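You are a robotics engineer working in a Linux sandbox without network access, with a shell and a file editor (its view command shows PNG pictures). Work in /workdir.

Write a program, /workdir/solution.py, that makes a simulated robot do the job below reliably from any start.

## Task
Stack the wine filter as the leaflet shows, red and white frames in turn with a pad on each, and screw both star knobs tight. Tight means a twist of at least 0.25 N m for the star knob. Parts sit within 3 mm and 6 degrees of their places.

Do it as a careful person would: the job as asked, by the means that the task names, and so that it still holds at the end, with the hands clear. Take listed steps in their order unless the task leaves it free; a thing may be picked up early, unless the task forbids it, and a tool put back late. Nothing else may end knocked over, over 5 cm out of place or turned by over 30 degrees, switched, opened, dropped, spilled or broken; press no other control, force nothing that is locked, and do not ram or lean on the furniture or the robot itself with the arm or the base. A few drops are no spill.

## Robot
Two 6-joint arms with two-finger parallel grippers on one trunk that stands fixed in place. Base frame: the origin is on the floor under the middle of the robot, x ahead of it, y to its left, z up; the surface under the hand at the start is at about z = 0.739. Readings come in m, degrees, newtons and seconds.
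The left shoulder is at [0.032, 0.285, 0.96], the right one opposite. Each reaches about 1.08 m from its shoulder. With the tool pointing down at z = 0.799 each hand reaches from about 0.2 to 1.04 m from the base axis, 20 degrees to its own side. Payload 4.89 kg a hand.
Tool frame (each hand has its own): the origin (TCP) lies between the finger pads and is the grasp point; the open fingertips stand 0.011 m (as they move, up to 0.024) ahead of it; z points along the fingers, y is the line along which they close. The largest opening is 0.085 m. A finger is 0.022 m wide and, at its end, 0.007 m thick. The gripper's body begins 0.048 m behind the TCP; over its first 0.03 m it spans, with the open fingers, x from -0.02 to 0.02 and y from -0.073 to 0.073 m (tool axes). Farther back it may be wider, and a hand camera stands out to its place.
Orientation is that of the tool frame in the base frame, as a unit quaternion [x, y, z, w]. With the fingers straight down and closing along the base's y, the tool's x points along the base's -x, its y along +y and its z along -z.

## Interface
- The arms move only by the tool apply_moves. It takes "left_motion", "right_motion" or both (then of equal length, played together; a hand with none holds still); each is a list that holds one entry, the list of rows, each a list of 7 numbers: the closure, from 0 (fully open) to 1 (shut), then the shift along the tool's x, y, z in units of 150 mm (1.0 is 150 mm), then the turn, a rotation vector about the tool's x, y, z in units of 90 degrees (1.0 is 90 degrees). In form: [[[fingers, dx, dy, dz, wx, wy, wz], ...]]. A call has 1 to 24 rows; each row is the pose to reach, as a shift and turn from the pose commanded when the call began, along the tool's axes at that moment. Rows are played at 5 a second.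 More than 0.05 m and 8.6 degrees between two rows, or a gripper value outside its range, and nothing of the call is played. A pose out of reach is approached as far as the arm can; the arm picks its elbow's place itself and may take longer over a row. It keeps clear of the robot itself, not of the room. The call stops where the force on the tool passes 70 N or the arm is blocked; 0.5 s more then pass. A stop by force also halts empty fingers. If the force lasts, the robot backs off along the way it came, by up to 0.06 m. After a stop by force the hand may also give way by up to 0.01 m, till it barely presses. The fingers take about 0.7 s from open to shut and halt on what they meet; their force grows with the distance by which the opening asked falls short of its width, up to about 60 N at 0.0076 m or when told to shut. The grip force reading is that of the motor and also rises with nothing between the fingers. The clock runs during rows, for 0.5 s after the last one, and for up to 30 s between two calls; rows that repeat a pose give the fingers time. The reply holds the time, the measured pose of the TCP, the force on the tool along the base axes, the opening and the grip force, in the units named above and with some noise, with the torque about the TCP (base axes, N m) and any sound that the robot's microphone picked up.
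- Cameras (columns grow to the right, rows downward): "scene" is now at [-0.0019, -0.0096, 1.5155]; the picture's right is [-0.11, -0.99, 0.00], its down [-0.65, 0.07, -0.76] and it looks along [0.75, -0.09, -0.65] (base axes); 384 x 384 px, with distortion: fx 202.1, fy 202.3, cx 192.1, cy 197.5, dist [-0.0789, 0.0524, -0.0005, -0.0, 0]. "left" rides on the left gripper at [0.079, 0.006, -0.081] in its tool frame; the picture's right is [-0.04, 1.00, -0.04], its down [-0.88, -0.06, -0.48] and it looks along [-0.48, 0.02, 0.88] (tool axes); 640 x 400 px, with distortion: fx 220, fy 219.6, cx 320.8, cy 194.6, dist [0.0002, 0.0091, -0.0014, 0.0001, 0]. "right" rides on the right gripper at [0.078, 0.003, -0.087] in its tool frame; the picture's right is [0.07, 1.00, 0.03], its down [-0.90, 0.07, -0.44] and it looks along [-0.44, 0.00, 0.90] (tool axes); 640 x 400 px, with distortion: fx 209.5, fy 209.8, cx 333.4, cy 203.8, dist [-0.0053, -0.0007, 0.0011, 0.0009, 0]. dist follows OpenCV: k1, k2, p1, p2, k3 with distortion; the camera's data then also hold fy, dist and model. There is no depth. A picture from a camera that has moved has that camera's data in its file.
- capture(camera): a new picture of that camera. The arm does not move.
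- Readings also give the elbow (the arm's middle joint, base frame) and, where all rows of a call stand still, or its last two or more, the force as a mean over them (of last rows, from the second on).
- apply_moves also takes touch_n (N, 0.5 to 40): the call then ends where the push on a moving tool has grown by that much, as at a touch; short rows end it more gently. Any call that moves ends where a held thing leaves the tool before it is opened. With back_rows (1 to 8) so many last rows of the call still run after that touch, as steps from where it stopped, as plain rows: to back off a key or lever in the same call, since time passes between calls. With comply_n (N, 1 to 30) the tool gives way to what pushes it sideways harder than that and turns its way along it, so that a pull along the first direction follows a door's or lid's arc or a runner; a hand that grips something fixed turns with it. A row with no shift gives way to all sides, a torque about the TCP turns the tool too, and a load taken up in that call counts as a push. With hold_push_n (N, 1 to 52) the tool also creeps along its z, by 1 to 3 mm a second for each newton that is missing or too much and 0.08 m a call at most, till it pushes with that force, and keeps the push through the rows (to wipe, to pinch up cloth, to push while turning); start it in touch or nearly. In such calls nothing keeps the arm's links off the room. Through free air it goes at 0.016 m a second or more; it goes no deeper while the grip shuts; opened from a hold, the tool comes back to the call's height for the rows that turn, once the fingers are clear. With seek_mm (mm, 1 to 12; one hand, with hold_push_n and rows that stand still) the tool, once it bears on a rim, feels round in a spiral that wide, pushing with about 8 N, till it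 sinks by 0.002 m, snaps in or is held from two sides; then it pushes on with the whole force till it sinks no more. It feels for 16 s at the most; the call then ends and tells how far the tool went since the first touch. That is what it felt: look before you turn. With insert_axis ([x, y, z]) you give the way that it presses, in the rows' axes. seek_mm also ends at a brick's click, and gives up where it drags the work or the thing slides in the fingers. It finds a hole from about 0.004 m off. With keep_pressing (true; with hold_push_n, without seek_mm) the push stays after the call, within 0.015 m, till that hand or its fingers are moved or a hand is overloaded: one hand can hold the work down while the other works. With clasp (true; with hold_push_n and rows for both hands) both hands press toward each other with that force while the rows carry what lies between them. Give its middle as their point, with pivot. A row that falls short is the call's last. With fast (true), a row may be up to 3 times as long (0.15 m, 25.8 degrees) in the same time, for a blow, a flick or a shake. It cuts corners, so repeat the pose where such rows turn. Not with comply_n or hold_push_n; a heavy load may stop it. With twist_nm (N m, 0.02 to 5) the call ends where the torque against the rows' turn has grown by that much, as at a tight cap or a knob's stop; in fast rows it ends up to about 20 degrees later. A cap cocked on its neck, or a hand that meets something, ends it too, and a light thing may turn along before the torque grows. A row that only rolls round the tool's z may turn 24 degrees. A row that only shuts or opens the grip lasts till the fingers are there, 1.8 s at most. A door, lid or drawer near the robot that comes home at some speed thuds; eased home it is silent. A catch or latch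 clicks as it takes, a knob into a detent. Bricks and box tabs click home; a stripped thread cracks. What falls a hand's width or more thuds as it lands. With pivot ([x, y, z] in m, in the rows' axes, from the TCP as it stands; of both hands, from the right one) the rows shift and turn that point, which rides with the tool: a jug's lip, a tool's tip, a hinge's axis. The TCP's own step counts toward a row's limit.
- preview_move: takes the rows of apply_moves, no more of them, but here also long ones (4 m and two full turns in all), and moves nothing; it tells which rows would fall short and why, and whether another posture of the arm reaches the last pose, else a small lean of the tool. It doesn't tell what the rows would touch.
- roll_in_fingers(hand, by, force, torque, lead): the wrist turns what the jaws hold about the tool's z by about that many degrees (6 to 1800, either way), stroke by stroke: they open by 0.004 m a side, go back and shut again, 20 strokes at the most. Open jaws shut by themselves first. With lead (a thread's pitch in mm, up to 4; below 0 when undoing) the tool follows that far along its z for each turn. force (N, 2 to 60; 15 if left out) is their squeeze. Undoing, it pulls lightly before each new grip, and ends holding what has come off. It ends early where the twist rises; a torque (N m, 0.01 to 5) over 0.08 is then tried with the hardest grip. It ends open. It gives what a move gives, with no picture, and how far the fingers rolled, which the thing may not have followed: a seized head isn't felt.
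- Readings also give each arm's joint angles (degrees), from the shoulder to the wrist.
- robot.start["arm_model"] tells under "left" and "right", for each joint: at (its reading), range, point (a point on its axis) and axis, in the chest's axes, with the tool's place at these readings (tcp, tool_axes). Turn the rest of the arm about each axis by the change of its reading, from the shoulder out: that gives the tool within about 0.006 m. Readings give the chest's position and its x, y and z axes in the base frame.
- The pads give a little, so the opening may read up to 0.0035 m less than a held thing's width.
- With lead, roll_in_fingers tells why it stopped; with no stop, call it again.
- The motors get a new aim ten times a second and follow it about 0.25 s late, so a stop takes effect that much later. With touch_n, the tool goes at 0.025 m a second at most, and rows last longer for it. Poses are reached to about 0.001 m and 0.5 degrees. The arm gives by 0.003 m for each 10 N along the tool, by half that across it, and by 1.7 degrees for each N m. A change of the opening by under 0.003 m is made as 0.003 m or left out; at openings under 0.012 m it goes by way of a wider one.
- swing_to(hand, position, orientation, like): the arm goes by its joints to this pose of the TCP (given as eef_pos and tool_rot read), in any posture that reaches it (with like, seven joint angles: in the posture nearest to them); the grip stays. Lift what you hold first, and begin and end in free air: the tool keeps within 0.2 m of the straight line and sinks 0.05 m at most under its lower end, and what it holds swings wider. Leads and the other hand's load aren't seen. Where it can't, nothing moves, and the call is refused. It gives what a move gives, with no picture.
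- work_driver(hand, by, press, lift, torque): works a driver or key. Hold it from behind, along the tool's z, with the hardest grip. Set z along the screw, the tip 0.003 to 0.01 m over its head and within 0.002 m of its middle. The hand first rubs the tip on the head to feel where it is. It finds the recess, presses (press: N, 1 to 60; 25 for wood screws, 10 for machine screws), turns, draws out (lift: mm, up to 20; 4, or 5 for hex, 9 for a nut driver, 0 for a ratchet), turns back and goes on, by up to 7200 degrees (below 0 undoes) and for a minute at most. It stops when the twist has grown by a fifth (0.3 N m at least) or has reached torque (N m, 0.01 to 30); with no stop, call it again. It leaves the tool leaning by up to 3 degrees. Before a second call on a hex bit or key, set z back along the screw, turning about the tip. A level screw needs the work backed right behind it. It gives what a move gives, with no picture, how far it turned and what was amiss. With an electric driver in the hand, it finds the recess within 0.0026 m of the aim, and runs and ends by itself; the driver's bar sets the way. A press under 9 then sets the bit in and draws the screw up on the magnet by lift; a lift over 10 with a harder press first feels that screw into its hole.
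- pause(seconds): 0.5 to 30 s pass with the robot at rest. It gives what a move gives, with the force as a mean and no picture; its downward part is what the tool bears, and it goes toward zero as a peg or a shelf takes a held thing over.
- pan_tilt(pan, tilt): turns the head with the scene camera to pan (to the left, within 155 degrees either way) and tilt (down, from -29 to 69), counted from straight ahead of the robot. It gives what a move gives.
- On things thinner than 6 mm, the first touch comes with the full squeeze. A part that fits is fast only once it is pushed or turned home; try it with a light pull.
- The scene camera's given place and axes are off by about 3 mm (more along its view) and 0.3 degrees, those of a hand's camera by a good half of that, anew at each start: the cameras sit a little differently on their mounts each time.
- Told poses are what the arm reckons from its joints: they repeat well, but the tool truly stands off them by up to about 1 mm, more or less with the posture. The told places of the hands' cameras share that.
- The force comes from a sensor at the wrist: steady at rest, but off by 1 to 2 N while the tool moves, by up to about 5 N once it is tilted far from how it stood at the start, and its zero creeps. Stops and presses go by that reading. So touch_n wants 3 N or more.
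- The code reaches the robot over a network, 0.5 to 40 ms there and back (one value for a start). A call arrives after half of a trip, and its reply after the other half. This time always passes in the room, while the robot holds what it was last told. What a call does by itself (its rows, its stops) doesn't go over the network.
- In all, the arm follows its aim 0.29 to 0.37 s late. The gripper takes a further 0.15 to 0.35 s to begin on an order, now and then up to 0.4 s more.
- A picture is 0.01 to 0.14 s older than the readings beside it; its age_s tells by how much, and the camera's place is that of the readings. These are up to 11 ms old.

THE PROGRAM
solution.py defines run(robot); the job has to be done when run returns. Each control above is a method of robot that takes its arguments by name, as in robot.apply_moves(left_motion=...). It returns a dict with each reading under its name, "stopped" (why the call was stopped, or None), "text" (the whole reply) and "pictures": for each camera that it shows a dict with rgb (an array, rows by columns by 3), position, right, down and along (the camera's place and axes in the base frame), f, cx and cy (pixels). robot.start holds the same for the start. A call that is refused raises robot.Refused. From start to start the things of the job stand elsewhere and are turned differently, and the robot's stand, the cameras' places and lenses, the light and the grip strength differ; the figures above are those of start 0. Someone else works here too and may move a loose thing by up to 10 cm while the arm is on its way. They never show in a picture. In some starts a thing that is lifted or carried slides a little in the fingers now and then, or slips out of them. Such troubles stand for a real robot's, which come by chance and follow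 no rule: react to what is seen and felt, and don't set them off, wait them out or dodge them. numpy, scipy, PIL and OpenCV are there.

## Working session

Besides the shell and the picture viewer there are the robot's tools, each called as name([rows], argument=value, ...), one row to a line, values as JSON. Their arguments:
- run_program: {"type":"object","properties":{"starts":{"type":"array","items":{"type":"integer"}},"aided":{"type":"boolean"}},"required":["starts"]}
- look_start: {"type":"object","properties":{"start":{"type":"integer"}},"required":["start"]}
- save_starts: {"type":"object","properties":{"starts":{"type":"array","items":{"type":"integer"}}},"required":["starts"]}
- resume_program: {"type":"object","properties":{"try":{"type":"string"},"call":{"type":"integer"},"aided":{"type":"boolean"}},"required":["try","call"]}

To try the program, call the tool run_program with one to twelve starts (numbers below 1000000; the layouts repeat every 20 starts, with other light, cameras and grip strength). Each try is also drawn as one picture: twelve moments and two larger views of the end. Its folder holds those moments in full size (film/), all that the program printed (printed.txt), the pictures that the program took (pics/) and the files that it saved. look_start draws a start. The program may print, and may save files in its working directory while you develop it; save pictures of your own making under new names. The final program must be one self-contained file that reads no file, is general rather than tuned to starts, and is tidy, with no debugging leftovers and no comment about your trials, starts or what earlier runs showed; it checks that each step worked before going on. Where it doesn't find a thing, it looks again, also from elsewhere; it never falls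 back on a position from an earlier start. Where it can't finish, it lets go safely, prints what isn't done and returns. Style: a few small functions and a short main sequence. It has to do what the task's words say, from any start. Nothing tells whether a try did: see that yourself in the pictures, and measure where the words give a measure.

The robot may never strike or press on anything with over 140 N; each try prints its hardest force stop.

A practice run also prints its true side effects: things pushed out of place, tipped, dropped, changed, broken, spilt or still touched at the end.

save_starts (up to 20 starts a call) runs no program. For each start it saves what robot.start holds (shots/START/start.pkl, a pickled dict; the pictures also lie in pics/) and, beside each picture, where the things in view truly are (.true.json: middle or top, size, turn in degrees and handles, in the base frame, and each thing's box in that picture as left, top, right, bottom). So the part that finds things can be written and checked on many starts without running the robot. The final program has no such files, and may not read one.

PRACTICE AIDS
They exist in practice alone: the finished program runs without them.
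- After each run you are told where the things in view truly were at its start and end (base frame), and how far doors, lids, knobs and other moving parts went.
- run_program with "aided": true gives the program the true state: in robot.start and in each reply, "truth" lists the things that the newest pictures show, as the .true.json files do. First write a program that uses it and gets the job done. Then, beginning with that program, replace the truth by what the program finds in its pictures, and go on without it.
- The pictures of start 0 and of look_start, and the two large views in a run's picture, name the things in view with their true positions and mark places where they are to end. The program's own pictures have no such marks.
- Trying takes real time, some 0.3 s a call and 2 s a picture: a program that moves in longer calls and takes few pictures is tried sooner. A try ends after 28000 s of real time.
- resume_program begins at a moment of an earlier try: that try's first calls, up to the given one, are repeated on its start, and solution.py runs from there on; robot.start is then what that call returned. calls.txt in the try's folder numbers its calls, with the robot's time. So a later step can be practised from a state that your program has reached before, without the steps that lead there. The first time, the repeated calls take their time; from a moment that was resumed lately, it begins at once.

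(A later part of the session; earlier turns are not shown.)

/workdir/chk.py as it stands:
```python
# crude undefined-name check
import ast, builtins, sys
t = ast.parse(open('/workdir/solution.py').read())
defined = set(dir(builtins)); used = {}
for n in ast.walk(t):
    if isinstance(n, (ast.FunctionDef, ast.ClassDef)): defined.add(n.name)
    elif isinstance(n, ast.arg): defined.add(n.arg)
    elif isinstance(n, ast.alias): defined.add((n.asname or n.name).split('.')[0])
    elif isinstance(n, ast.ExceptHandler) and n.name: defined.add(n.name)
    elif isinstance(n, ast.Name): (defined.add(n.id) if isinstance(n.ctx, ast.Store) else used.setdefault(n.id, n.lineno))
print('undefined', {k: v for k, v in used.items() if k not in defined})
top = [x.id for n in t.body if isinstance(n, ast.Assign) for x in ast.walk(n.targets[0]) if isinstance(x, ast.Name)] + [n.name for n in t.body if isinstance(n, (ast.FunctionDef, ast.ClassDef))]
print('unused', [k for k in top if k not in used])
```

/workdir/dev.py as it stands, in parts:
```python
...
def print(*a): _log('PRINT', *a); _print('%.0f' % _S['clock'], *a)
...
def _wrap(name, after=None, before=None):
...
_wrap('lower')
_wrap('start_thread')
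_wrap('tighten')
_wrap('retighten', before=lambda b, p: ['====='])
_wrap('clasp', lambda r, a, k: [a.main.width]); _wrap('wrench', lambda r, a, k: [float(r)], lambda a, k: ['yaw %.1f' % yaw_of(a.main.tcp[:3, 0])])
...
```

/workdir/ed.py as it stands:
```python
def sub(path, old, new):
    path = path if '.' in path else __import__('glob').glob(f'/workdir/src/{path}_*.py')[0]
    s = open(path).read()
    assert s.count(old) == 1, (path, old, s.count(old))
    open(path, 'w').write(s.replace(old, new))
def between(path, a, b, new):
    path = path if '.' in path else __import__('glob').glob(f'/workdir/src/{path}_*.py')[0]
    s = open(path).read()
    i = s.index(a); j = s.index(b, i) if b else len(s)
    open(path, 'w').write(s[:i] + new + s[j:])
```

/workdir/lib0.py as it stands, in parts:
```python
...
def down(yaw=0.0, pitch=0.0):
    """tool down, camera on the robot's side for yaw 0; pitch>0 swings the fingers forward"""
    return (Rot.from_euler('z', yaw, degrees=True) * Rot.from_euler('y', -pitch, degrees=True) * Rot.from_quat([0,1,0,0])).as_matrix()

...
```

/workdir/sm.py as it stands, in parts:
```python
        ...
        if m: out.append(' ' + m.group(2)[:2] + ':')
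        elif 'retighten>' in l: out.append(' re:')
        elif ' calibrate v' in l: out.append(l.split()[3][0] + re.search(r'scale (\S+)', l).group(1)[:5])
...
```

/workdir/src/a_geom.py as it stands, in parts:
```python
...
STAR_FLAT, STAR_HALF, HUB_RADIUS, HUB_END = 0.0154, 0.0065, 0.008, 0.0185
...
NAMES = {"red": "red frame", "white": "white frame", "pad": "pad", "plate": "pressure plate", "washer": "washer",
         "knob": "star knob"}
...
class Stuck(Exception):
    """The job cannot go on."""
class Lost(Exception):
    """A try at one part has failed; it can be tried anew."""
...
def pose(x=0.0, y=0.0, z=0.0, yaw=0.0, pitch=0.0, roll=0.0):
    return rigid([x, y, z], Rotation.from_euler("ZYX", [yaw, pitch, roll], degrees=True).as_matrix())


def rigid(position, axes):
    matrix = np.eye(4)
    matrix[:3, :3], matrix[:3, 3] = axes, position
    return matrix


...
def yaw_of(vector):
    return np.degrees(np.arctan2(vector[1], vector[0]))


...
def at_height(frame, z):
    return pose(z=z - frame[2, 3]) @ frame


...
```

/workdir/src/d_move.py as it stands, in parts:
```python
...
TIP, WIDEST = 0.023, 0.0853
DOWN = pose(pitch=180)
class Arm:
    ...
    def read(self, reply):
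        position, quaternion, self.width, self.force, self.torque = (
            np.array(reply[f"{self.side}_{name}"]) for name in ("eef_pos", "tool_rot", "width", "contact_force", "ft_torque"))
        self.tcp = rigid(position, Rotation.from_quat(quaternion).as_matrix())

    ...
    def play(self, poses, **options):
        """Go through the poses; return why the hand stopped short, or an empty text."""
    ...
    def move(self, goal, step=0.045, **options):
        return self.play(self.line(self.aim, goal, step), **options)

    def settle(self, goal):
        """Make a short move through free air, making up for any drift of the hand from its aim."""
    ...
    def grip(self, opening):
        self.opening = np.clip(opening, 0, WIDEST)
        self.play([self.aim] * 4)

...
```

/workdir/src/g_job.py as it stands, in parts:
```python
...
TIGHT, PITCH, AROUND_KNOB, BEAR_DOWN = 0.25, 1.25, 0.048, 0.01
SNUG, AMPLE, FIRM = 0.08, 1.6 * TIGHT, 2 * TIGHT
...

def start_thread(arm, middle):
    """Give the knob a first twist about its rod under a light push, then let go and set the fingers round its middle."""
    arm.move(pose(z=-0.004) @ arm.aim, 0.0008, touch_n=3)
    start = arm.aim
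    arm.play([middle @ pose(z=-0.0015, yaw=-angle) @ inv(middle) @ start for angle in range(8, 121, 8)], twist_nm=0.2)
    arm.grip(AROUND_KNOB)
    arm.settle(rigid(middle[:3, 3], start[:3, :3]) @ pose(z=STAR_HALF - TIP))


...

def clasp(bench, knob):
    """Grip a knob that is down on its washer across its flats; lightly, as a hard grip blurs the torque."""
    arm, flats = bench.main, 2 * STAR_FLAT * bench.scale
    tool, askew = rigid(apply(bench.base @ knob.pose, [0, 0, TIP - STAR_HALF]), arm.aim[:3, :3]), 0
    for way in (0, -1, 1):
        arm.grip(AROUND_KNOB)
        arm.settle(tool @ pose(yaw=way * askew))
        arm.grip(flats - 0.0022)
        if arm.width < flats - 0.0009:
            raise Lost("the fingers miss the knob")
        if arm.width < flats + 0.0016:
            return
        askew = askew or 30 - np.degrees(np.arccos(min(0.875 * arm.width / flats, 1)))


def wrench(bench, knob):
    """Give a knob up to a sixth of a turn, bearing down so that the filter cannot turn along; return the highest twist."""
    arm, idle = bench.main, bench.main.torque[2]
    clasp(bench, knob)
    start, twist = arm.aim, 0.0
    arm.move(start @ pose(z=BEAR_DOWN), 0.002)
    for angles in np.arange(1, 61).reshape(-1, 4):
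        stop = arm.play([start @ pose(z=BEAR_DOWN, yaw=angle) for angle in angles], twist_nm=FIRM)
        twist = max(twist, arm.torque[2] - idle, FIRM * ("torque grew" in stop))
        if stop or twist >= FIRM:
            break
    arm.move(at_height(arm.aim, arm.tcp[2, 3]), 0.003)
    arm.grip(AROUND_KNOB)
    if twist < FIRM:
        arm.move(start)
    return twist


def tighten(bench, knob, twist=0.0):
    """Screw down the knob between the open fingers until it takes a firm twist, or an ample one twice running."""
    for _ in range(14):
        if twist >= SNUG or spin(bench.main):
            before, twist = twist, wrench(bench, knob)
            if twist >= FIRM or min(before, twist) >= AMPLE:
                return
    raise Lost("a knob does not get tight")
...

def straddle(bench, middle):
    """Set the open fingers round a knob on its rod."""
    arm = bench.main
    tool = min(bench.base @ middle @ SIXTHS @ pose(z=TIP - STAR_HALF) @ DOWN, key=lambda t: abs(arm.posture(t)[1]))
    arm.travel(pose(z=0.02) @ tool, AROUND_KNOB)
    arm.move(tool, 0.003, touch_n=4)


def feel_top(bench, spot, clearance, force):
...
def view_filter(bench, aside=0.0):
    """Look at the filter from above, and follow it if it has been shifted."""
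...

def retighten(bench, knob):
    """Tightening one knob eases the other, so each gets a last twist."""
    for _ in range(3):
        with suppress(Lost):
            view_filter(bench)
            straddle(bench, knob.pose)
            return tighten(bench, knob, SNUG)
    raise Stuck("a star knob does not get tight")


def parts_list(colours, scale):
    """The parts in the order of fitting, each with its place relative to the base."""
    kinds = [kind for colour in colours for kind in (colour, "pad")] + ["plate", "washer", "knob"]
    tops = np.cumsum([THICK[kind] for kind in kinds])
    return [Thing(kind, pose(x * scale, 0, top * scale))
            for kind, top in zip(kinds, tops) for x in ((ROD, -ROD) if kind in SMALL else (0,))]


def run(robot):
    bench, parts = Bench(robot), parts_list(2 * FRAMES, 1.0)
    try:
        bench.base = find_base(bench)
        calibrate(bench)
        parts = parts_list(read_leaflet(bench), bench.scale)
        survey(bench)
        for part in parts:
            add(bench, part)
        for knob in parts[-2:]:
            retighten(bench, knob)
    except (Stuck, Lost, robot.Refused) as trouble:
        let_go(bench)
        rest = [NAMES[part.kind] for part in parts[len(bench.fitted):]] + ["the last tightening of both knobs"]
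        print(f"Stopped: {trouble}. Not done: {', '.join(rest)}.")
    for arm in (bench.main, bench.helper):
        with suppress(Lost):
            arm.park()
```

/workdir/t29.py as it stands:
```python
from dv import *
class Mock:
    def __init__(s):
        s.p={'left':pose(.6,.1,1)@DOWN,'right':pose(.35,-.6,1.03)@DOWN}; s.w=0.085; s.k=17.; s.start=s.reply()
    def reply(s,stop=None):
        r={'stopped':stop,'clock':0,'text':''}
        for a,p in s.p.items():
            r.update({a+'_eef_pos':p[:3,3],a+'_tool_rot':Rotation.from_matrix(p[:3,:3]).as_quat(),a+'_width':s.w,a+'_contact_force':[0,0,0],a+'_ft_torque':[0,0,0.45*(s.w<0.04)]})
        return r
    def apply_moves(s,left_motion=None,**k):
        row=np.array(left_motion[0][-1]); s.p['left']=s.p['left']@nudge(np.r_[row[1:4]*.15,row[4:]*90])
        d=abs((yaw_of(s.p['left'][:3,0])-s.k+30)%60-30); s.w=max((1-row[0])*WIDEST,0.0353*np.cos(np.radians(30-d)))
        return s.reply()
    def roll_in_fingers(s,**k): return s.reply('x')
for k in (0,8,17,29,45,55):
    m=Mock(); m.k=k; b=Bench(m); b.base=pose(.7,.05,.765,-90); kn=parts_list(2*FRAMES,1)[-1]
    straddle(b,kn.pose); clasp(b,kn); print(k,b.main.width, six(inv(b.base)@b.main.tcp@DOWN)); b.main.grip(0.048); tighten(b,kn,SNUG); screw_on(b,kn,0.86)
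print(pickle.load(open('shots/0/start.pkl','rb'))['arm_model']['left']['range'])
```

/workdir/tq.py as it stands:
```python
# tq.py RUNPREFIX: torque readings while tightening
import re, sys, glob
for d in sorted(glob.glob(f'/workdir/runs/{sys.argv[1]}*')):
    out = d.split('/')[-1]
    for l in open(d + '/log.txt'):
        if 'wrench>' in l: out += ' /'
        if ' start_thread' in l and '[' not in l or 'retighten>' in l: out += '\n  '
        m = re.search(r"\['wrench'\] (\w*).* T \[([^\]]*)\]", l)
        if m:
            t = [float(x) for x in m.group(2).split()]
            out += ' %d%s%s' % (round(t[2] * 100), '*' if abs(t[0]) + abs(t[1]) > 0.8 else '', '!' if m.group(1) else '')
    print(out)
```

```bash
cd /workdir; awk '$1>880 && $1<1100' runs/026_start91/log.txt | grep -v thread_on | sed -E "s/ +/ /g; s/\['//; s/'\]//" | cut -c1-200 | awk '/ROLL|clasp|spin|wrench>/ || NR%2==0' | head -60
```

```text
 912.7 ROLL fingers rolled: 840.0', 'strokes: 6 [ 51.5 0.1 107.2 -0.3 -0.4 -59.8] [-1. -0.8 -0.4] [ 0.11 -0.15 0.02] 0.0452
 916.5 . l tighten [ 51.2 0.2 107.1] lag [-0.4 0.2 -0.1] [-0.2 -0.2 -0.2] F [ 1.2 -0.3 -0.8] w 0.0483
 968.3 ROLL fingers rolled: 636.0', 'strokes: 6', 'stopped: the twist at the wrist rose to the torque asked for [ 52.1 -0.2 105. -0.1 -0.4 -15.5] [-0.5 -0.3 -0.7] [ 0.04 -0.07 0.01] 0.0452
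 971.1 wrench> yaw 156.2
 973.5 . l clasp [ 51.1 0.5 104.5] lag [-0.6 0.5 -0.7] [0. 0.1 0. ] F [1.2 0.7 0.1] w 0.0483
 978.7 . l clasp [ 51.4 0.3 105.1] lag [-0.3 0.3 -0.1] [-0.1 0. 0.1] F [ 0.4 -0.4 -0.5] w 0.0476
 984.7 . l clasp [ 51. 0.3 105.6] lag [-0.7 0.3 0.4] [-0.1 0.1 0.2] F [ 0.3 -0.2 -0.1] w 0.0479
 986.9 clasp 0.0309
 990.1 . l wrench [ 51.8 -0.2 102.7] lag [ 0.2 -0.2 7.5] [-0. -0.4 0.4] F [-0.3 -2. 14.7] w 0.0309 T [ 0.11 -0.04 0.1 ] yaw 135.8
 992.9 . l wrench [ 51.7 -0.4 101.5] lag [ 0.1 -0.4 6.3] [ 0. -0.3 0.4] F [ 2.4 -1.3 12.3] w 0.0309 T [ 0.05 -0.03 0.08] yaw 127.8
 995.8 . l wrench [ 51.9 -0.1 100.8] lag [ 0.3 -0.1 5.6] [-0. 0. 0.3] F [ 0. -1.8 9.7] w 0.0309 T [ 0.01 -0.03 0.12] yaw 119.7
 998.6 . l wrench [ 51.8 -0.2 100.1] lag [ 0.2 -0.2 4.9] [-0.3 -0.2 0.3] F [ 1.6 -0.3 8.9] w 0.0309 T [0.02 0. 0.13] yaw 111.8
1001.4 . l wrench [51.9 -0.3 98.7] lag [ 0.3 -0.3 3.5] [ 0.2 -0.1 0.5] F [1.7 0. 5.9] w 0.0309 T [ 0.07 -0.12 0.16] yaw 104.0
1004.2 . l wrench [51.7 -0.4 97.2] lag [ 0.1 -0.4 2. ] [ 0. -0.3 0.3] F [ 2.6 -0.2 4.3] w 0.0309 T [-0.02 -0.15 0.12] yaw 95.8
1007.0 . l wrench [51.8 -0.4 95.7] lag [ 0.2 -0.4 0.5] [-0.1 -0.2 0.3] F [ 1.2 -1.5 6.2] w 0.0309 T [ 0.24 -0.08 0.2 ] yaw 87.7
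1009.8 . l wrench [52. -0.5 95. ] lag [ 0.3 -0.5 -0.2] [0.1 0.4 0.4] F [-1.7 -5.2 -0.2] w 0.0309 T [ 0.06 -0.01 0.23] yaw 79.9
1012.8 . l wrench [52. -0.5 94.7] lag [ 0.3 -0.5 -0.3] [0. 0.2 0.3] F [ 0.3 -0.3 -0.2] w 0.0483
1015.0 wrench 0.21000000000000002
1015.0 wrench> yaw 139.7
1017.4 . l clasp [ 51.1 -0. 104.9] lag [-0.5 -0. -0.3] [-0.1 0. 0.2] F [ 0.6 -0.2 -0.4] w 0.0483
1023.2 . l clasp [ 51.6 -0.4 105.4] lag [-0. -0.4 0.2] [-0.2 0. 0.2] F [ 1.3 0.4 -0.3] w 0.0479
1029.2 . l clasp [ 51.6 -0.1 104.9] lag [-0. -0.1 -0.3] [-0.2 0.3 -0.1] F [ 0.9 -0.3 0. ] w 0.0483
1031.0 clasp 0.034
1032.8 . l wrench [ 51.7 -0.4 103.4] lag [ 0.1 -0.4 8.2] [-0.3 -0.4 0.1] F [-0.4 -2.3 12.2] w 0.0337
1036.2 . l wrench [ 52. -0.3 100.7] lag [ 0.4 -0.3 5.5] [-0.1 -0.2 0.5] F [ 1.3 -2.9 10.2] w 0.0333 T [ 0.06 -0.02 0.16] yaw 101.9
1039.0 . l wrench [52.1 -0.6 99.5] lag [ 0.4 -0.5 4.3] [-0.2 -0.2 0.5] F [-0.7 -2.2 6.2] w 0.0326 T [ 0.09 -0.06 0.14] yaw 94.0
1041.8 . l wrench [51.9 -0.6 97.6] lag [ 0.2 -0.6 2.4] [-0.2 -0.3 0.4] F [-0.2 -1.9 5. ] w 0.0323 T [ 0.1 -0.05 0.13] yaw 85.8
1045.0 . l wrench [51.8 -0.7 95.5] lag [ 0.2 -0.7 0.3] [0. 0.2 0.2] F [ 1.8 -3.2 2.6] w 0.0316 T [0.03 0. 0.24] yaw 77.7
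1048.0 . l wrench [51.5 -0.6 94.7] lag [-0.2 -0.6 -0.5] [ 0.3 -0.1 0.6] F [ 0.6 -1.7 -2.4] w 0.0309 T [0.03 0.01 0.14] yaw 70.0
1050.9 . l wrench [51.2 -0.4 94.7] lag [-0.4 -0.5 -0.5] [0.1 0.3 0.4] F [ 0.7 -4.4 -0.3] w 0.0309 T [0.19 0.14 0.27] yaw 61.8
1053.8 . l wrench [50.8 -0.7 94.4] lag [-0.8 -0.7 -0.8] [-0.1 0.1 0.3] F [-0.5 -5.2 3.2] w 0.0309 T [0.22 0.07 0.2 ] yaw 53.7
1056.0 . l wrench [51. -0.5 94.4] lag [-0.7 -0.5 -0.2] [-0.1 0.3 0.4] F [-1.5 -4.4 -0.5] w 0.0303
1060.4 . l wrench [ 51.5 -0.4 105.2] lag [-0.1 -0.4 0. ] [-0.1 -0.1 0.2] F [ 0.6 0. -0.4] w 0.0476
1060.4 wrench> yaw 109.6
1062.8 . l clasp [ 51.5 -0.4 104.9] lag [-0.1 -0.4 -0.3] [-0.1 -0.1 -0.1] F [ 0.9 0. -0.6] w 0.0476
1068.4 . l clasp [ 50.8 0.3 105.3] lag [-0.8 0.3 0.1] [-0.2 0.1 -0.1] F [ 0.6 -0.4 -0.9] w 0.0479
1074.2 . l clasp [ 51.2 -0.4 105. ] lag [-0.4 -0.5 -0.2] [-0.2 -0. -0. ] F [ 0.4 -0.6 -0.4] w 0.0479
1076.0 clasp 0.0326
1079.8 . l wrench [51.6 -1.1 99.2] lag [-0. -1.1 4. ] [-0.1 0.2 0.8] F [ 0.4 -3.7 3. ] w 0.0309 T [ 0.07 -0.02 0.2 ] yaw 87.2
1082.6 . l wrench [51.9 -1.4 97. ] lag [ 0.3 -1.4 1.8] [-0.1 0.2 0.7] F [-0.1 -4.8 3.6] w 0.0309 T [ 0.1 -0.04 0.19] yaw 79.1
1085.4 . l wrench [51.8 -1.3 95.5] lag [ 0.2 -1.3 0.3] [0. 0.2 0.6] F [-0.2 -6.3 6.1] w 0.0309 T [ 0.27 -0.04 0.25] yaw 71.0
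1088.4 . l wrench [51.5 -0.9 94.7] lag [-0.1 -0.9 -0.5] [-0.1 0.2 0.5] F [ 1. -3. 0.] w 0.0309 T [ 0.12 -0.01 0.18] yaw 62.9
1091.3 . l wrench [51.3 -0.5 94.6] lag [-0.3 -0.5 -0.6] [ 0.2 -0.2 0.6] F [ 1. -2.1 -0.2] w 0.0309 T [0.15 0.04 0.22] yaw 55.0
1094.1 . l wrench [51.1 -0.5 94.6] lag [-0.6 -0.5 -0.6] [-0. 0.1 0.5] F [ 0.1 -4.1 2.9] w 0.0309 T [0.21 0.09 0.24] yaw 46.9
1097.3 . l wrench [51.2 -0.4 94.7] lag [-0.4 -0.5 -0.5] [-0. 0.1 0.4] F [-1.9 -3.4 -1.6] w 0.0309 T [ 0.19 -0.06 0.25] yaw 38.9
```

```bash
cd /workdir; cp -r src src_bak26; cat > p3.py <<'E'
from ed import *
between('g','def start_thread','def straddle','''def note_turn(bench, knob):
    """Remember how a knob's flats lie, from the hand that has just turned it."""
    knob.pose = pose(*knob.pose[:3, 3], yaw_of((inv(bench.base) @ bench.main.tcp @ DOWN)[:3, 0]))


def spin(bench, knob):
    """Run the knob between the open fingers down its thread until it is snug."""
    arm, start = bench.main, bench.main.aim
    for _ in range(6):
        reply = arm.robot.roll_in_fingers(hand=arm.side, by=840, force=12, torque=SNUG, lead=PITCH)
        arm.read(reply)
        arm.aim, arm.opening = arm.tcp, AROUND_KNOB
        note_turn(bench, knob)
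        if reply["stopped"]:
            return
        arm.settle(at_height(start, arm.tcp[2, 3]))
    raise Lost("it does not take the thread")


def screw_on(bench, knob, height):
    """Start the knob that the hand holds on its rod at the given height under a light push, and spin it down."""
    arm, middle, bench.load = bench.main, at_height(bench.base @ knob.pose, height), None
    arm.move(pose(z=-0.004) @ arm.aim, 0.0008, touch_n=3)
    start = arm.aim
    arm.play([middle @ pose(z=-0.0015, yaw=-angle) @ inv(middle) @ start for angle in range(8, 121, 8)], twist_nm=0.2)
    arm.grip(AROUND_KNOB)
    arm.settle(rigid(middle[:3, 3], start[:3, :3]) @ pose(z=STAR_HALF - TIP))
    spin(bench, knob)


''')
between('g','def retighten','def parts_list','''def clasp(bench, knob):
    """Grip a knob on its rod across its flats; lightly, as a hard grip blurs the torque."""
    arm, flats = bench.main, 2 * STAR_FLAT * bench.scale
    tool, askew = straddle(bench, knob.pose), 0
    for way in (0, -1, 1):
        arm.grip(AROUND_KNOB)
        arm.settle(tool @ pose(yaw=way * askew))
        arm.grip(flats - 0.003)
        if arm.width < flats - 0.001:
            raise Lost("the fingers miss it")
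        if arm.width < flats + 0.0016:
            return
        askew = askew or 30 - np.degrees(np.arccos(min(0.875 * arm.width / flats, 1)))


def wrench(bench, knob):
    """Give a knob up to a sixth of a turn, bearing down so that the filter cannot turn along; return the highest twist."""
    arm, idle = bench.main, bench.main.torque[2]
    clasp(bench, knob)
    start, twist = arm.aim, 0.0
    arm.move(start @ pose(z=BEAR_DOWN), 0.002)
    for angles in np.arange(1, 61).reshape(-1, 4):
        stop = arm.play([start @ pose(z=BEAR_DOWN, yaw=angle) for angle in angles], twist_nm=FIRM)
        twist = max(twist, arm.torque[2] - idle, FIRM * ("torque grew" in stop))
        if stop or twist >= FIRM:
            break
    note_turn(bench, knob)
    arm.move(at_height(arm.aim, arm.tcp[2, 3]), 0.003)
    arm.grip(AROUND_KNOB)
    return twist


def tighten(bench, knobs):
    """Tighten the knobs in turn, so that the stack is pressed evenly, until both have twice taken an ample twist."""
    twists = [SNUG, SNUG]
    for knob in 10 * knobs:
        try:
            view_filter(bench)
            if twists[-2] < SNUG:
                straddle(bench, knob.pose)
                spin(bench, knob)
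            twists.append(wrench(bench, knob))
        except Lost as mishap:
            print(f"{NAMES[knob.kind]}: {mishap}")
            twists.append(SNUG)
        if min(twists[-4:]) >= AMPLE:
            return
    raise Stuck("the star knobs do not get tight")


''')
sub('g','''    """Set the open fingers round a knob on its rod."""''','''    """Set the open fingers round a knob on its rod; return that tool pose."""''')
sub('g','''    arm.move(tool, 0.003, touch_n=4)
''','''    arm.move(tool, 0.003, touch_n=4)
    return tool
''')
sub('g','''        for knob in parts[-2:]:
            retighten(bench, knob)
''','''        tighten(bench, parts[-2:])
''')
sub('g','"the last tightening of both knobs"','"tightening both knobs"')
sub('dev.py',"_wrap('start_thread')\n_wrap('tighten')\n_wrap('retighten', before","_wrap('screw_on'); _wrap('spin')\n_wrap('tighten', before")
sub('sm.py',"'retighten>'","'tighten>'")
sub('tq.py',"if 'wrench>' in l: out += ' /'","if 'wrench>' in l: out += '\\n  /'\n        if ' clasp 0' in l: out += ' w' + l.split()[-1][3:]\n        m = re.search(r'find_barbs v\\d+ \\[(.*)\\]', l)\n        if m and float(l.split()[0]) > 750: out += ' b%.1f' % float(m.group(1).split()[-1])")
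E
python3 p3.py; python3 chk.py; sed -i 's/tighten(b,kn,SNUG); /print(wrench(b,kn)); /; s/straddle(b,kn.pose); //' t29.py; python3 t29.py | head -4; ./build.sh dev.py
```

```text
undefined {}
unused []
0 0.030570696753590684 [-52.   -0.  105.8   0.   -0.   90. ]
0.45
8 0.0309503147752827 [-52.    -0.   105.8    0.    -0.    36.74]
0.45
1262 solution.py
```

run_program(starts=[86,91,75,97], aided=false)

```text
start 86: the program ran to its end; ended at 1101 s after 441 calls; force stops 0; side effects: none; picture: runs/027_start86/film.png
truly, at the start (base frame, m): red filter frame middle [0.511, 0.506, 0.758], turned -153.0 degrees; filter pad middle [0.603, 0.379, 0.765], turned 32.0 degrees; white filter frame middle [0.963, -0.133, 0.755], turned -8.0 degrees; filter pad middle [0.694, -0.057, 0.765], turned 161.0 degrees; red filter frame middle [0.778, 0.556, 0.759], turned 5.0 degrees; filter pad middle [0.758, 0.408, 0.765], turned -164.0 degrees; white filter frame middle [0.774, -0.181, 0.759], turned 28.0 degrees; filter pad middle [0.845, -0.026, 0.765], turned -2.0 degrees; pressure plate middle [0.821, 0.168, 0.765], turned -58.0 degrees; washer middle [0.713, 0.308, 0.762], turned -72.0 degrees; washer middle [0.76, 0.043, 0.762], turned 76.0 degrees; star knob middle [0.763, 0.299, 0.765], turned -178.0 degrees; star knob middle [0.593, 0.05, 0.756], turned -93.0 degrees; filter base middle [0.682, 0.166, 0.802], turned -79.0 degrees; grey plastic board middle [0.725, 0.174, 0.753], turned -79.0 degrees
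truly, at the end (base frame, m): red filter frame middle [0.693, 0.169, 0.775], turned 101.0 degrees; filter pad middle [0.692, 0.169, 0.783], turned 101.0 degrees; white filter frame middle [0.693, 0.167, 0.819], turned 101.0 degrees; filter pad middle [0.692, 0.169, 0.797], turned -79.0 degrees; red filter frame middle [0.692, 0.168, 0.805], turned -79.0 degrees; filter pad middle [0.691, 0.169, 0.812], turned -80.0 degrees; white filter frame middle [0.693, 0.168, 0.79], turned 101.0 degrees; filter pad middle [0.692, 0.168, 0.827], turned -79.0 degrees; pressure plate middle [0.692, 0.168, 0.84], turned -79.0 degrees; star knob middle [0.683, 0.218, 0.85], turned 164.0 degrees; star knob middle [0.702, 0.118, 0.85], turned -77.0 degrees
442 white frame: it left the fingers

start 91: the program ran to its end; ended at 1331 s after 480 calls; force stops 0; side effects: none; picture: runs/027_start91/film.png
truly, at the start (base frame, m): red filter frame middle [0.673, 0.403, 0.755], turned -14.0 degrees; filter pad middle [0.71, 0.248, 0.761], turned -8.0 degrees; white filter frame middle [0.927, -0.318, 0.754], turned 1.0 degrees; filter pad middle [0.757, -0.176, 0.761], turned 14.0 degrees; red filter frame middle [0.851, 0.43, 0.754], turned -41.0 degrees; filter pad middle [0.867, 0.268, 0.761], turned 5.0 degrees; white filter frame middle [0.707, -0.329, 0.755], turned -66.0 degrees; filter pad middle [0.905, -0.158, 0.761], turned 11.0 degrees; pressure plate middle [0.89, 0.017, 0.761], turned -84.0 degrees; washer middle [0.807, 0.177, 0.758], turned -70.0 degrees; star knob middle [0.671, 0.154, 0.761], turned -68.0 degrees; star knob middle [0.733, -0.09, 0.761], turned 158.0 degrees; filter base middle [0.765, 0.043, 0.799], turned -84.0 degrees
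truly, at the end (base frame, m): red filter frame middle [0.775, 0.045, 0.771], turned -84.0 degrees; filter pad middle [0.775, 0.045, 0.779], turned 96.0 degrees; white filter frame middle [0.775, 0.045, 0.817], turned 96.0 degrees; filter pad middle [0.776, 0.045, 0.794], turned -84.0 degrees; red filter frame middle [0.775, 0.045, 0.802], turned -84.0 degrees; filter pad middle [0.774, 0.044, 0.809], turned 96.0 degrees; white filter frame middle [0.776, 0.045, 0.787], turned 96.0 degrees; filter pad middle [0.774, 0.044, 0.824], turned -84.0 degrees; pressure plate middle [0.775, 0.045, 0.838], turned -84.0 degrees; washer middle [0.78, -0.007, 0.835], turned -61.0 degrees; washer middle [0.77, 0.095, 0.835], turned 118.0 degrees; star knob middle [0.78, -0.007, 0.848], turned -68.0 degrees; star knob middle [0.77, 0.096, 0.848], turned 172.0 degrees
truly, parts that move: red gift box left front ear turns from 90 (shut) to 0 (open) degrees: -0 at the start, -0 to -0 on the way, -0 at the end
253 white frame: it left the fingers
327 pad: it left the fingers

start 75: the program ran to its end; ended at 1159 s after 411 calls; force stops 0; side effects: none; picture: runs/027_start75/film.png
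truly, at the start (base frame, m): red filter frame middle [0.825, 0.107, 0.763], turned -171.0 degrees; filter pad middle [0.747, -0.018, 0.769], turned 0.0 degrees; white filter frame middle [0.845, -0.639, 0.763], turned 156.0 degrees; filter pad middle [0.653, -0.432, 0.769], turned 0.0 degrees; red filter frame middle [0.99, 0.026, 0.763], turned -7.0 degrees; filter pad middle [0.907, -0.061, 0.769], turned 147.0 degrees; white filter frame middle [0.638, -0.55, 0.763], turned -165.0 degrees; filter pad middle [0.818, -0.467, 0.769], turned 149.0 degrees; pressure plate middle [0.899, -0.293, 0.77], turned 61.0 degrees; washer middle [0.821, -0.127, 0.767], turned -72.0 degrees; washer middle [0.763, -0.376, 0.767], turned 64.0 degrees; star knob middle [0.698, -0.117, 0.77], turned 137.0 degrees; star knob middle [0.618, -0.362, 0.77], turned 108.0 degrees; filter base middle [0.737, -0.236, 0.808], turned -103.0 degrees; grey plastic board middle [0.781, -0.245, 0.758], turned -103.0 degrees
truly, at the end (base frame, m): red filter frame middle [0.748, -0.238, 0.781], turned -103.0 degrees; white filter frame middle [0.747, -0.237, 0.826], turned -103.0 degrees; red filter frame middle [0.747, -0.238, 0.811], turned -103.0 degrees; filter pad middle [0.747, -0.238, 0.833], turned -103.0 degrees; white filter frame middle [0.748, -0.238, 0.796], turned -103.0 degrees; pressure plate middle [0.747, -0.237, 0.848], turned 77.0 degrees; star knob middle [0.759, -0.187, 0.858], turned 44.0 degrees; star knob middle [0.735, -0.289, 0.858], turned 42.0 degrees

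start 97: the program ran to its end; ended at 1295 s after 460 calls; force stops 0; side effects: none; picture: runs/027_start97/film.png
truly, at the start (base frame, m): red filter frame middle [0.66, 0.349, 0.757], turned -147.0 degrees; filter pad middle [0.713, 0.228, 0.762], turned 172.0 degrees; white filter frame middle [0.958, -0.339, 0.753], turned -128.0 degrees; filter pad middle [0.706, -0.193, 0.762], turned 166.0 degrees; red filter frame middle [0.884, 0.364, 0.757], turned -106.0 degrees; filter pad middle [0.861, 0.236, 0.762], turned -10.0 degrees; white filter frame middle [0.629, -0.337, 0.754], turned 86.0 degrees; filter pad middle [0.867, -0.194, 0.762], turned -23.0 degrees; pressure plate middle [0.877, -0.001, 0.763], turned -99.0 degrees; washer middle [0.795, 0.147, 0.76], turned 91.0 degrees; washer middle [0.794, -0.102, 0.76], turned -108.0 degrees; star knob middle [0.629, 0.063, 0.754], turned -29.0 degrees; star knob middle [0.625, -0.077, 0.754], turned 157.0 degrees; filter base middle [0.745, 0.022, 0.801], turned -90.0 degrees; grey plastic board middle [0.788, 0.022, 0.751], turned -90.0 degrees
truly, at the end (base frame, m): red filter frame middle [0.756, 0.023, 0.773], turned 89.0 degrees; filter pad middle [0.755, 0.021, 0.781], turned -91.0 degrees; white filter frame middle [0.755, 0.023, 0.819], turned -91.0 degrees; filter pad middle [0.755, 0.022, 0.796], turned 89.0 degrees; red filter frame middle [0.756, 0.022, 0.804], turned 89.0 degrees; filter pad middle [0.755, 0.023, 0.811], turned 89.0 degrees; white filter frame middle [0.756, 0.021, 0.788], turned 90.0 degrees; filter pad middle [0.755, 0.022, 0.826], turned -91.0 degrees; pressure plate middle [0.756, 0.022, 0.84], turned -91.0 degrees; star knob middle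 [0.755, -0.03, 0.85], turned 86.0 degrees; star knob middle [0.756, 0.074, 0.85], turned -84.0 degrees
408 white frame: the grasp missed
```

```bash
cd /workdir; python3 sm.py 027; python3 tq.py 027 | cut -c1-200; grep -h "ROLL" runs/027*/log.txt | sed -E "s/.*rolled: ([0-9]+).*strokes: ([0-9]+)'(, 'stopped)?.*/\1\3/" | tr '\n' ' '
```

```text
027_start75 r0.999S re:s pa: wh: pa: re:R pa: wh: pa: pl: wa: wa: kn:tooof kn:tooof re:WWWW END 1158.6
027_start86 l0.973S re:s pa: wh:R pa: re: pa:s wh:RL{441.5 it left the fingers}? pa: pl: wa: wa: kn:oof kn:??tttoof re:WWWW END 1100.6
027_start91 l0.990S re: pa: wh:RL{253.2 it left the fingers} pa:L{326.9 it left the fingers} re:s pa: wh:R pa: pl: wa: wa: kn:tooof kn:tooof re:Wwww END 1330.8
027_start97 l0.991S re:s pa: wh: pa: re: pa: wh:L{408.5 the grasp missed}?R pa:R pl: wa: wa: kn:ooof kn:ooof re:wwWWW END 1295.3
027_start75 b0.1 b0.2 b0.1
  / w309 9 13 16 19 21 23 29 33 39 43 47 49 b0.1
  / w309 12 13 16 21 21 27 28 34 38 39 44 48 55 b-0.0
  / w316 41 47 49 b-0.1
  / w32 40 42 50
027_start86 b-0.1 b0.5 b0.5
  / w305 13 -9 0 23 23 26 26 33 44 48 54 b0.1
  / w3 20 24 22 23 36 40 42 45 57 b0.0
  / w3 -12! b0.0
  / w3 55
027_start91 b-0.1 b0.1 b0.1
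  / w313 13 17 18 21 27 29 33 38 44 46 53 b0.1
  / w309 21 25 29 32 41 41 46 50 30 44 44 38 43 29 31 b-0.0
  / w316 40 32 43 38 37 35 23 22 12 11 6 4 -4 0 46 b-0.0
  / w309 40 41 37 43 39 34 33 35 27 19 13 9 8 -14 -10
027_start97 b-0.2 b-0.1 b-0.0
  / w309 18 17 19 17 21 23 24 26 30 28 36 34 35 38 38 b-0.1
  / w309 18 17 20 23 26 25 28 31 32 32 33 35 41 39 44 b-0.2
  / w309 39 25 46 46 49 51 b-0.2
  / w309 48 45 49 51 53 b-0.4
  / w313 52 54
840 840 732, 'stopped 840 840 761, 'stopped 840 786, 'stopped 840 768, 'stopped 840 840 636, 'stopped 840 840 626, 'stopped 840 840 501, 'stopped 840 840 501, 'stopped 
```

```bash
cd /workdir; ls -ld --time-style=full-iso runs/02[5-7]* | cut -c30-; ls -l --time-style=full-iso p1.py p2.py p3.py | cut -c25-; ls runs/024_start79 | grep -v pkl; awk '/DEV/{f=1} f' runs/024_start79/solution.py | tail -42; python3 - <<'E'
import re
out=''
for l in open('/workdir/runs/024_start79/log.txt'):
    m=re.search(r"F \[([^\]]*)\] w (\S+) T \[([^\]]*)\] yaw (\S+)",l)
    if m: out+=' %s:%d%s'%(round(float(m.group(4))),round(float(m.group(3).split()[2])*100),'!' if 'TOUCH' in l else '')
    elif ' . ' not in l: out+='\n'+re.sub(' +',' ',l.strip())[:200]
print(out[:5000])
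E
```

```text
 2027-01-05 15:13:49.652886155 +0000 runs/025_start63
 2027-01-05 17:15:25.013234919 +0000 runs/026_start75
 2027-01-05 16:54:41.809175486 +0000 runs/026_start86
 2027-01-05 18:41:05.633480673 +0000 runs/026_start91
 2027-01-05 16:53:10.485171121 +0000 runs/026_start92
 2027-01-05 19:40:03.615461037 +0000 runs/027_start75
 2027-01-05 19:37:13.459452903 +0000 runs/027_start86
 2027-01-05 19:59:23.811516502 +0000 runs/027_start91
 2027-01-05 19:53:26.031499398 +0000 runs/027_start97
 6572 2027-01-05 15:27:33.132925523 +0000 p1.py
 1595 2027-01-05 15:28:41.027250938 +0000 p2.py
 4297 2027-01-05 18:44:13.211131498 +0000 p3.py
calls.txt
film
film.png
log.txt
pics
printed.txt
solution.py
_wrap('stir', lambda r, *a: [a[2]])
_wrap('feel_top', lambda r, *a: [round(r * 1000, 1)])
_wrap('see_fitted', lambda r, b, p: [_v(), _six(r)])
_wrap('seated'); _wrap('screwed_down'); _wrap('straddle')
_wrap('add', before=lambda b, p: ['=====', len(b.fitted), p.kind, 'cpu %.0f' % _tm.process_time()])
_run = run
class _Spy:
    def __init__(self, robot): self.r = robot
    def __getattr__(self, name): return getattr(self.r, name)
    def capture(self, **k):
        reply = self.r.capture(**k); _S['truth'] = reply.get('truth'); return reply
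def run(robot):
    try: _run(_Spy(robot))
    except Exception:
        import traceback; _log('CRASH', traceback.format_exc()); raise
    _log('END cpu %.0f' % _tm.process_time())

def make_bench(robot):
    b=Bench(robot); _S['bench']=b
    if b.main.side!='left': b.main,b.helper=b.helper,b.main
    b.base=np.array([[0.15184039551229112, 0.988405025427669, 0.0, 0.765139639450337], [-0.9884050254276688, 0.15184039551229112, 0.0, 0.03680650949159958], [0.0, 0.0, 1.0, 0.765], [0.0, 0.0, 0.0, 1.0]]); b.scale=0.9857056479713311
    b.main.camera_error=np.array([-0.0010522339199296096, -0.0002377763648519791, -0.0024633853146571487, 0.08517024711618884, -0.17268497492682586, 0.021724385644017345, 0.00036580075892982117, -0.021869875176231783, -0.13411572939006539]); b.helper.camera_error=np.array([0.0, 0.0, 0.0, 0.0, 0.0, 0.0, 0.0, 0.0, 0.0])
    b.main.ceiling=b.helper.ceiling=b.base[2,3]+0.15
    b.bare=[b.at(x, -0.23, TABLE) for x in (-0.08,0,0.08)]
    return b

def _run(robot):
    b=make_bench(robot); arm=b.main; arm.opening=AROUND_KNOB
    knob=parts_list(2*FRAMES,b.scale)[-2]
    def sweep(tag,step,count,limit,press):
        clasp(b,knob); start=arm.aim; arm.move(start@pose(z=press),0.002); T=[]
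        for k in range(1,count+1):
            arm.play([start@pose(z=press,yaw=step*(k-0.5)),start@pose(z=press,yaw=step*k)]); T.append(int(round(100*arm.torque[2])))
            if arm.torque[2]>limit: break
        _log('A',tag,T,'w',arm.width,'Fz',arm.force[2])
        arm.move(at_height(arm.aim,arm.tcp[2,3]),0.003); arm.grip(AROUND_KNOB)
        tr=robot.capture(camera=arm.side).get('truth'); _log('A',[(t['name'][:9],t['yaw'],t['foot_top_z']) for t in tr if 'knob' in t['name'] or 'plate' in t['name'] or 'washer' in t['name']])
    sweep('fwd',2,30,0.45,0.01)
    sweep('back',-2,10,9,0.0)
    sweep('fwd',2,20,0.7,0.01)
    sweep('back',-3,20,9,0.0)
    sweep('fwd',3,25,0.7,0.01)

988.4 clasp 0.0311
1002.1 A fwd [19, 23, 19, 25, 22, 19, 17, 13, 14, 19, 49] w 0.0311 Fz 15.5
1005.5 A [('pressure ', 98.0, [0.824, 0.85]), ('washer', -53.0, [0.832, 0.834]), ('washer', 95.0, [0.833, 0.836]), ('star knob', 165.0, [0.834, 0.859]), ('star knob', -127.0, [0.739, 0.764])]
1020.5 clasp 0.0311
1032.1 A back [1, 1, -2, -2, -2, -6, 0, -3, -1, -3] w 0.0304 Fz 0.0
1035.2 A [('pressure ', 98.0, [0.824, 0.85]), ('washer', -53.0, [0.832, 0.834]), ('washer', 96.0, [0.833, 0.837]), ('star knob', -167.0, [0.834, 0.859]), ('star knob', -127.0, [0.739, 0.764])]
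1039.4 clasp 0.0311
1064.2 A fwd [12, 11, 12, 19, 15, 19, 18, 14, 13, 16, 17, 15, 11, 16, 17, 23, 50, 45, 63, 55] w 0.0329 Fz 10.7
1067.3 A [('pressure ', 98.0, [0.824, 0.85]), ('washer', -54.0, [0.832, 0.834]), ('washer', 92.0, [0.833, 0.836]), ('star knob', 164.0, [0.834, 0.859]), ('star knob', -127.0, [0.739, 0.764])]
1082.6 clasp 0.0308
1104.9 A back [-5, -7, -3, -5, -1, -4, -5, -1, -3, -3, -3, 1, -8, -2, -2, 2, 1, -12, -13, -12] w 0.0304 Fz 0.7
1107.6 A [('pressure ', 98.0, [0.824, 0.85]), ('washer', -54.0, [0.832, 0.834]), ('star knob', -133.0, [0.834, 0.859]), ('star knob', -127.0, [0.739, 0.764])]
1111.9 clasp 0.0304
1141.4 A fwd [11, 12, 10, 12, 14, 14, 14, 11, 18, 19, 15, 17, 16, 15, 17, 18, 15, 17, 15, 16, 15, 13, 51, 64, 72] w 0.0325 Fz 10.3
1144.9 A [('pressure ', 97.0, [0.824, 0.85]), ('washer', -54.0, [0.832, 0.834]), ('washer', 89.0, [0.833, 0.836]), ('star knob', 163.0, [0.834, 0.859]), ('star knob', -127.0, [0.739, 0.764])]
1144.9 END cpu 2
```

```bash
cd /workdir; cp -r src src_bak27; cat > t46.py <<'E'
import re,glob,os
rows=[]
for d in sorted(glob.glob('runs/019*')+glob.glob('runs/023*')+glob.glob('runs/026*')+glob.glob('runs/027*')):
    L=open(d+'/log.txt').read(); s=float(re.search(r'scale (\S+)',L).group(1)); n=int(d.split('start')[1]); out=[]
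    for seg in re.split(r'add> =====|tighten> =====',L)[1:]:
        if len(seg.split())<2 or seg.split()[1]!='knob': continue
        rolled=sum(float(x) for x in re.findall(r'rolled: ([-\d.]+)',seg))
        w=len(re.findall(r"\['wrench'\].* T \[",seg))*4
        f=re.findall(r'feel_top (\S+)',seg)
        out.append('%4d+%3d=%4d top %s'%(rolled+120,w,rolled+120+w,f[-1] if f else '-'))
    pl=re.findall(r'see_fitted v\d+ \[([^\]]*)\]',L.split('===== 8 plate')[1].split('=====')[0])[-1].split()[2]
    rows.append((n%20,d[5:8],n,'%.3f'%s,'plate',pl,' | '.join(out)))
for r in sorted(rows): print(*r)
E
python3 t46.py
```

```text
2 019 62 1.001 plate -2.21 2492+172=2664 top -0.2 | 2492+160=2652 top -0.1
3 019 63 1.013 plate -2.64 2242+ 40=2282 top 0.2 | 2233+ 32=2265 top 0.2
4 019 64 1.021 plate -1.48 2501+ 92=2593 top 0.3 | 2465+112=2577 top 0.4
5 023 65 1.007 plate -1.97 2443+164=2607 top -0.0 | 2456+128=2584 top 0.3
6 023 66 0.970 plate -2.06 1745+188=1933 top 0.4 | 1722+ 28=1750 top 0.4
6 026 86 0.972 plate -2.35 1751+164=1915 top 0.1 | 1724+ 40=1764 top 0.0
6 027 86 0.973 plate -2.43 1746+  0=1746 top -0.0 | 1728+  0=1728 top 0.1
7 023 67 1.052 plate -0.93 1942+156=2098 top 0.3 | 1940+116=2056 top 0.5
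8 023 68 0.993 plate -0.95 
9 023 69 1.037 plate -0.59 2191+164=2355 top 0.2 | 2114+116=2230 top 0.6
10 023 70 1.045 plate -2.09 2141+152=2293 top 0.1 | 2075+124=2199 top 0.2
11 023 71 0.991 plate -0.7 2435+152=2587 top 0.3 | 2445+ 40=2485 top 0.2
11 026 91 0.993 plate -1.44 2436+720=3156 top 0.2 | 2446+120=2566 top 0.3
11 027 91 0.991 plate -0.97 2436+  0=2436 top 0.4 | 2426+  0=2426 top 0.5
12 023 72 0.984 plate -2.39 1901+216=2117 top 0.2 |  120+  0= 120 top -
12 026 92 0.983 plate -2.05 1898+164=2062 top -0.2 | 1877+152=2029 top 0.1
13 023 73 1.047 plate -1.45 2554+188=2742 top 0.1 | 2516+156=2672 top 0.4
14 023 74 0.973 plate -1.73 2536+176=2712 top -0.4 | 2603+124=2727 top -0.4
15 026 75 1.001 plate -1.66 2558+300=2858 top 0.3 | 2556+120=2676 top 0.2
15 027 75 0.999 plate -1.75 2532+  0=2532 top 0.5 | 2561+  0=2561 top 0.5
16 019 76 1.040 plate -1.27 1847+112=1959 top 0.2 | 1753+120=1873 top 0.5
17 023 77 0.997 plate -2.09 2302+108=2410 top 0.2 | 2307+ 20=2327 top 0.2
17 027 97 0.991 plate -0.46 2301+  0=2301 top 0.4 | 2301+  0=2301 top 0.7
19 023 79 0.986 plate -0.67 1879+144=2023 top -0.1 | 1827+128=1955 top 0.3
```

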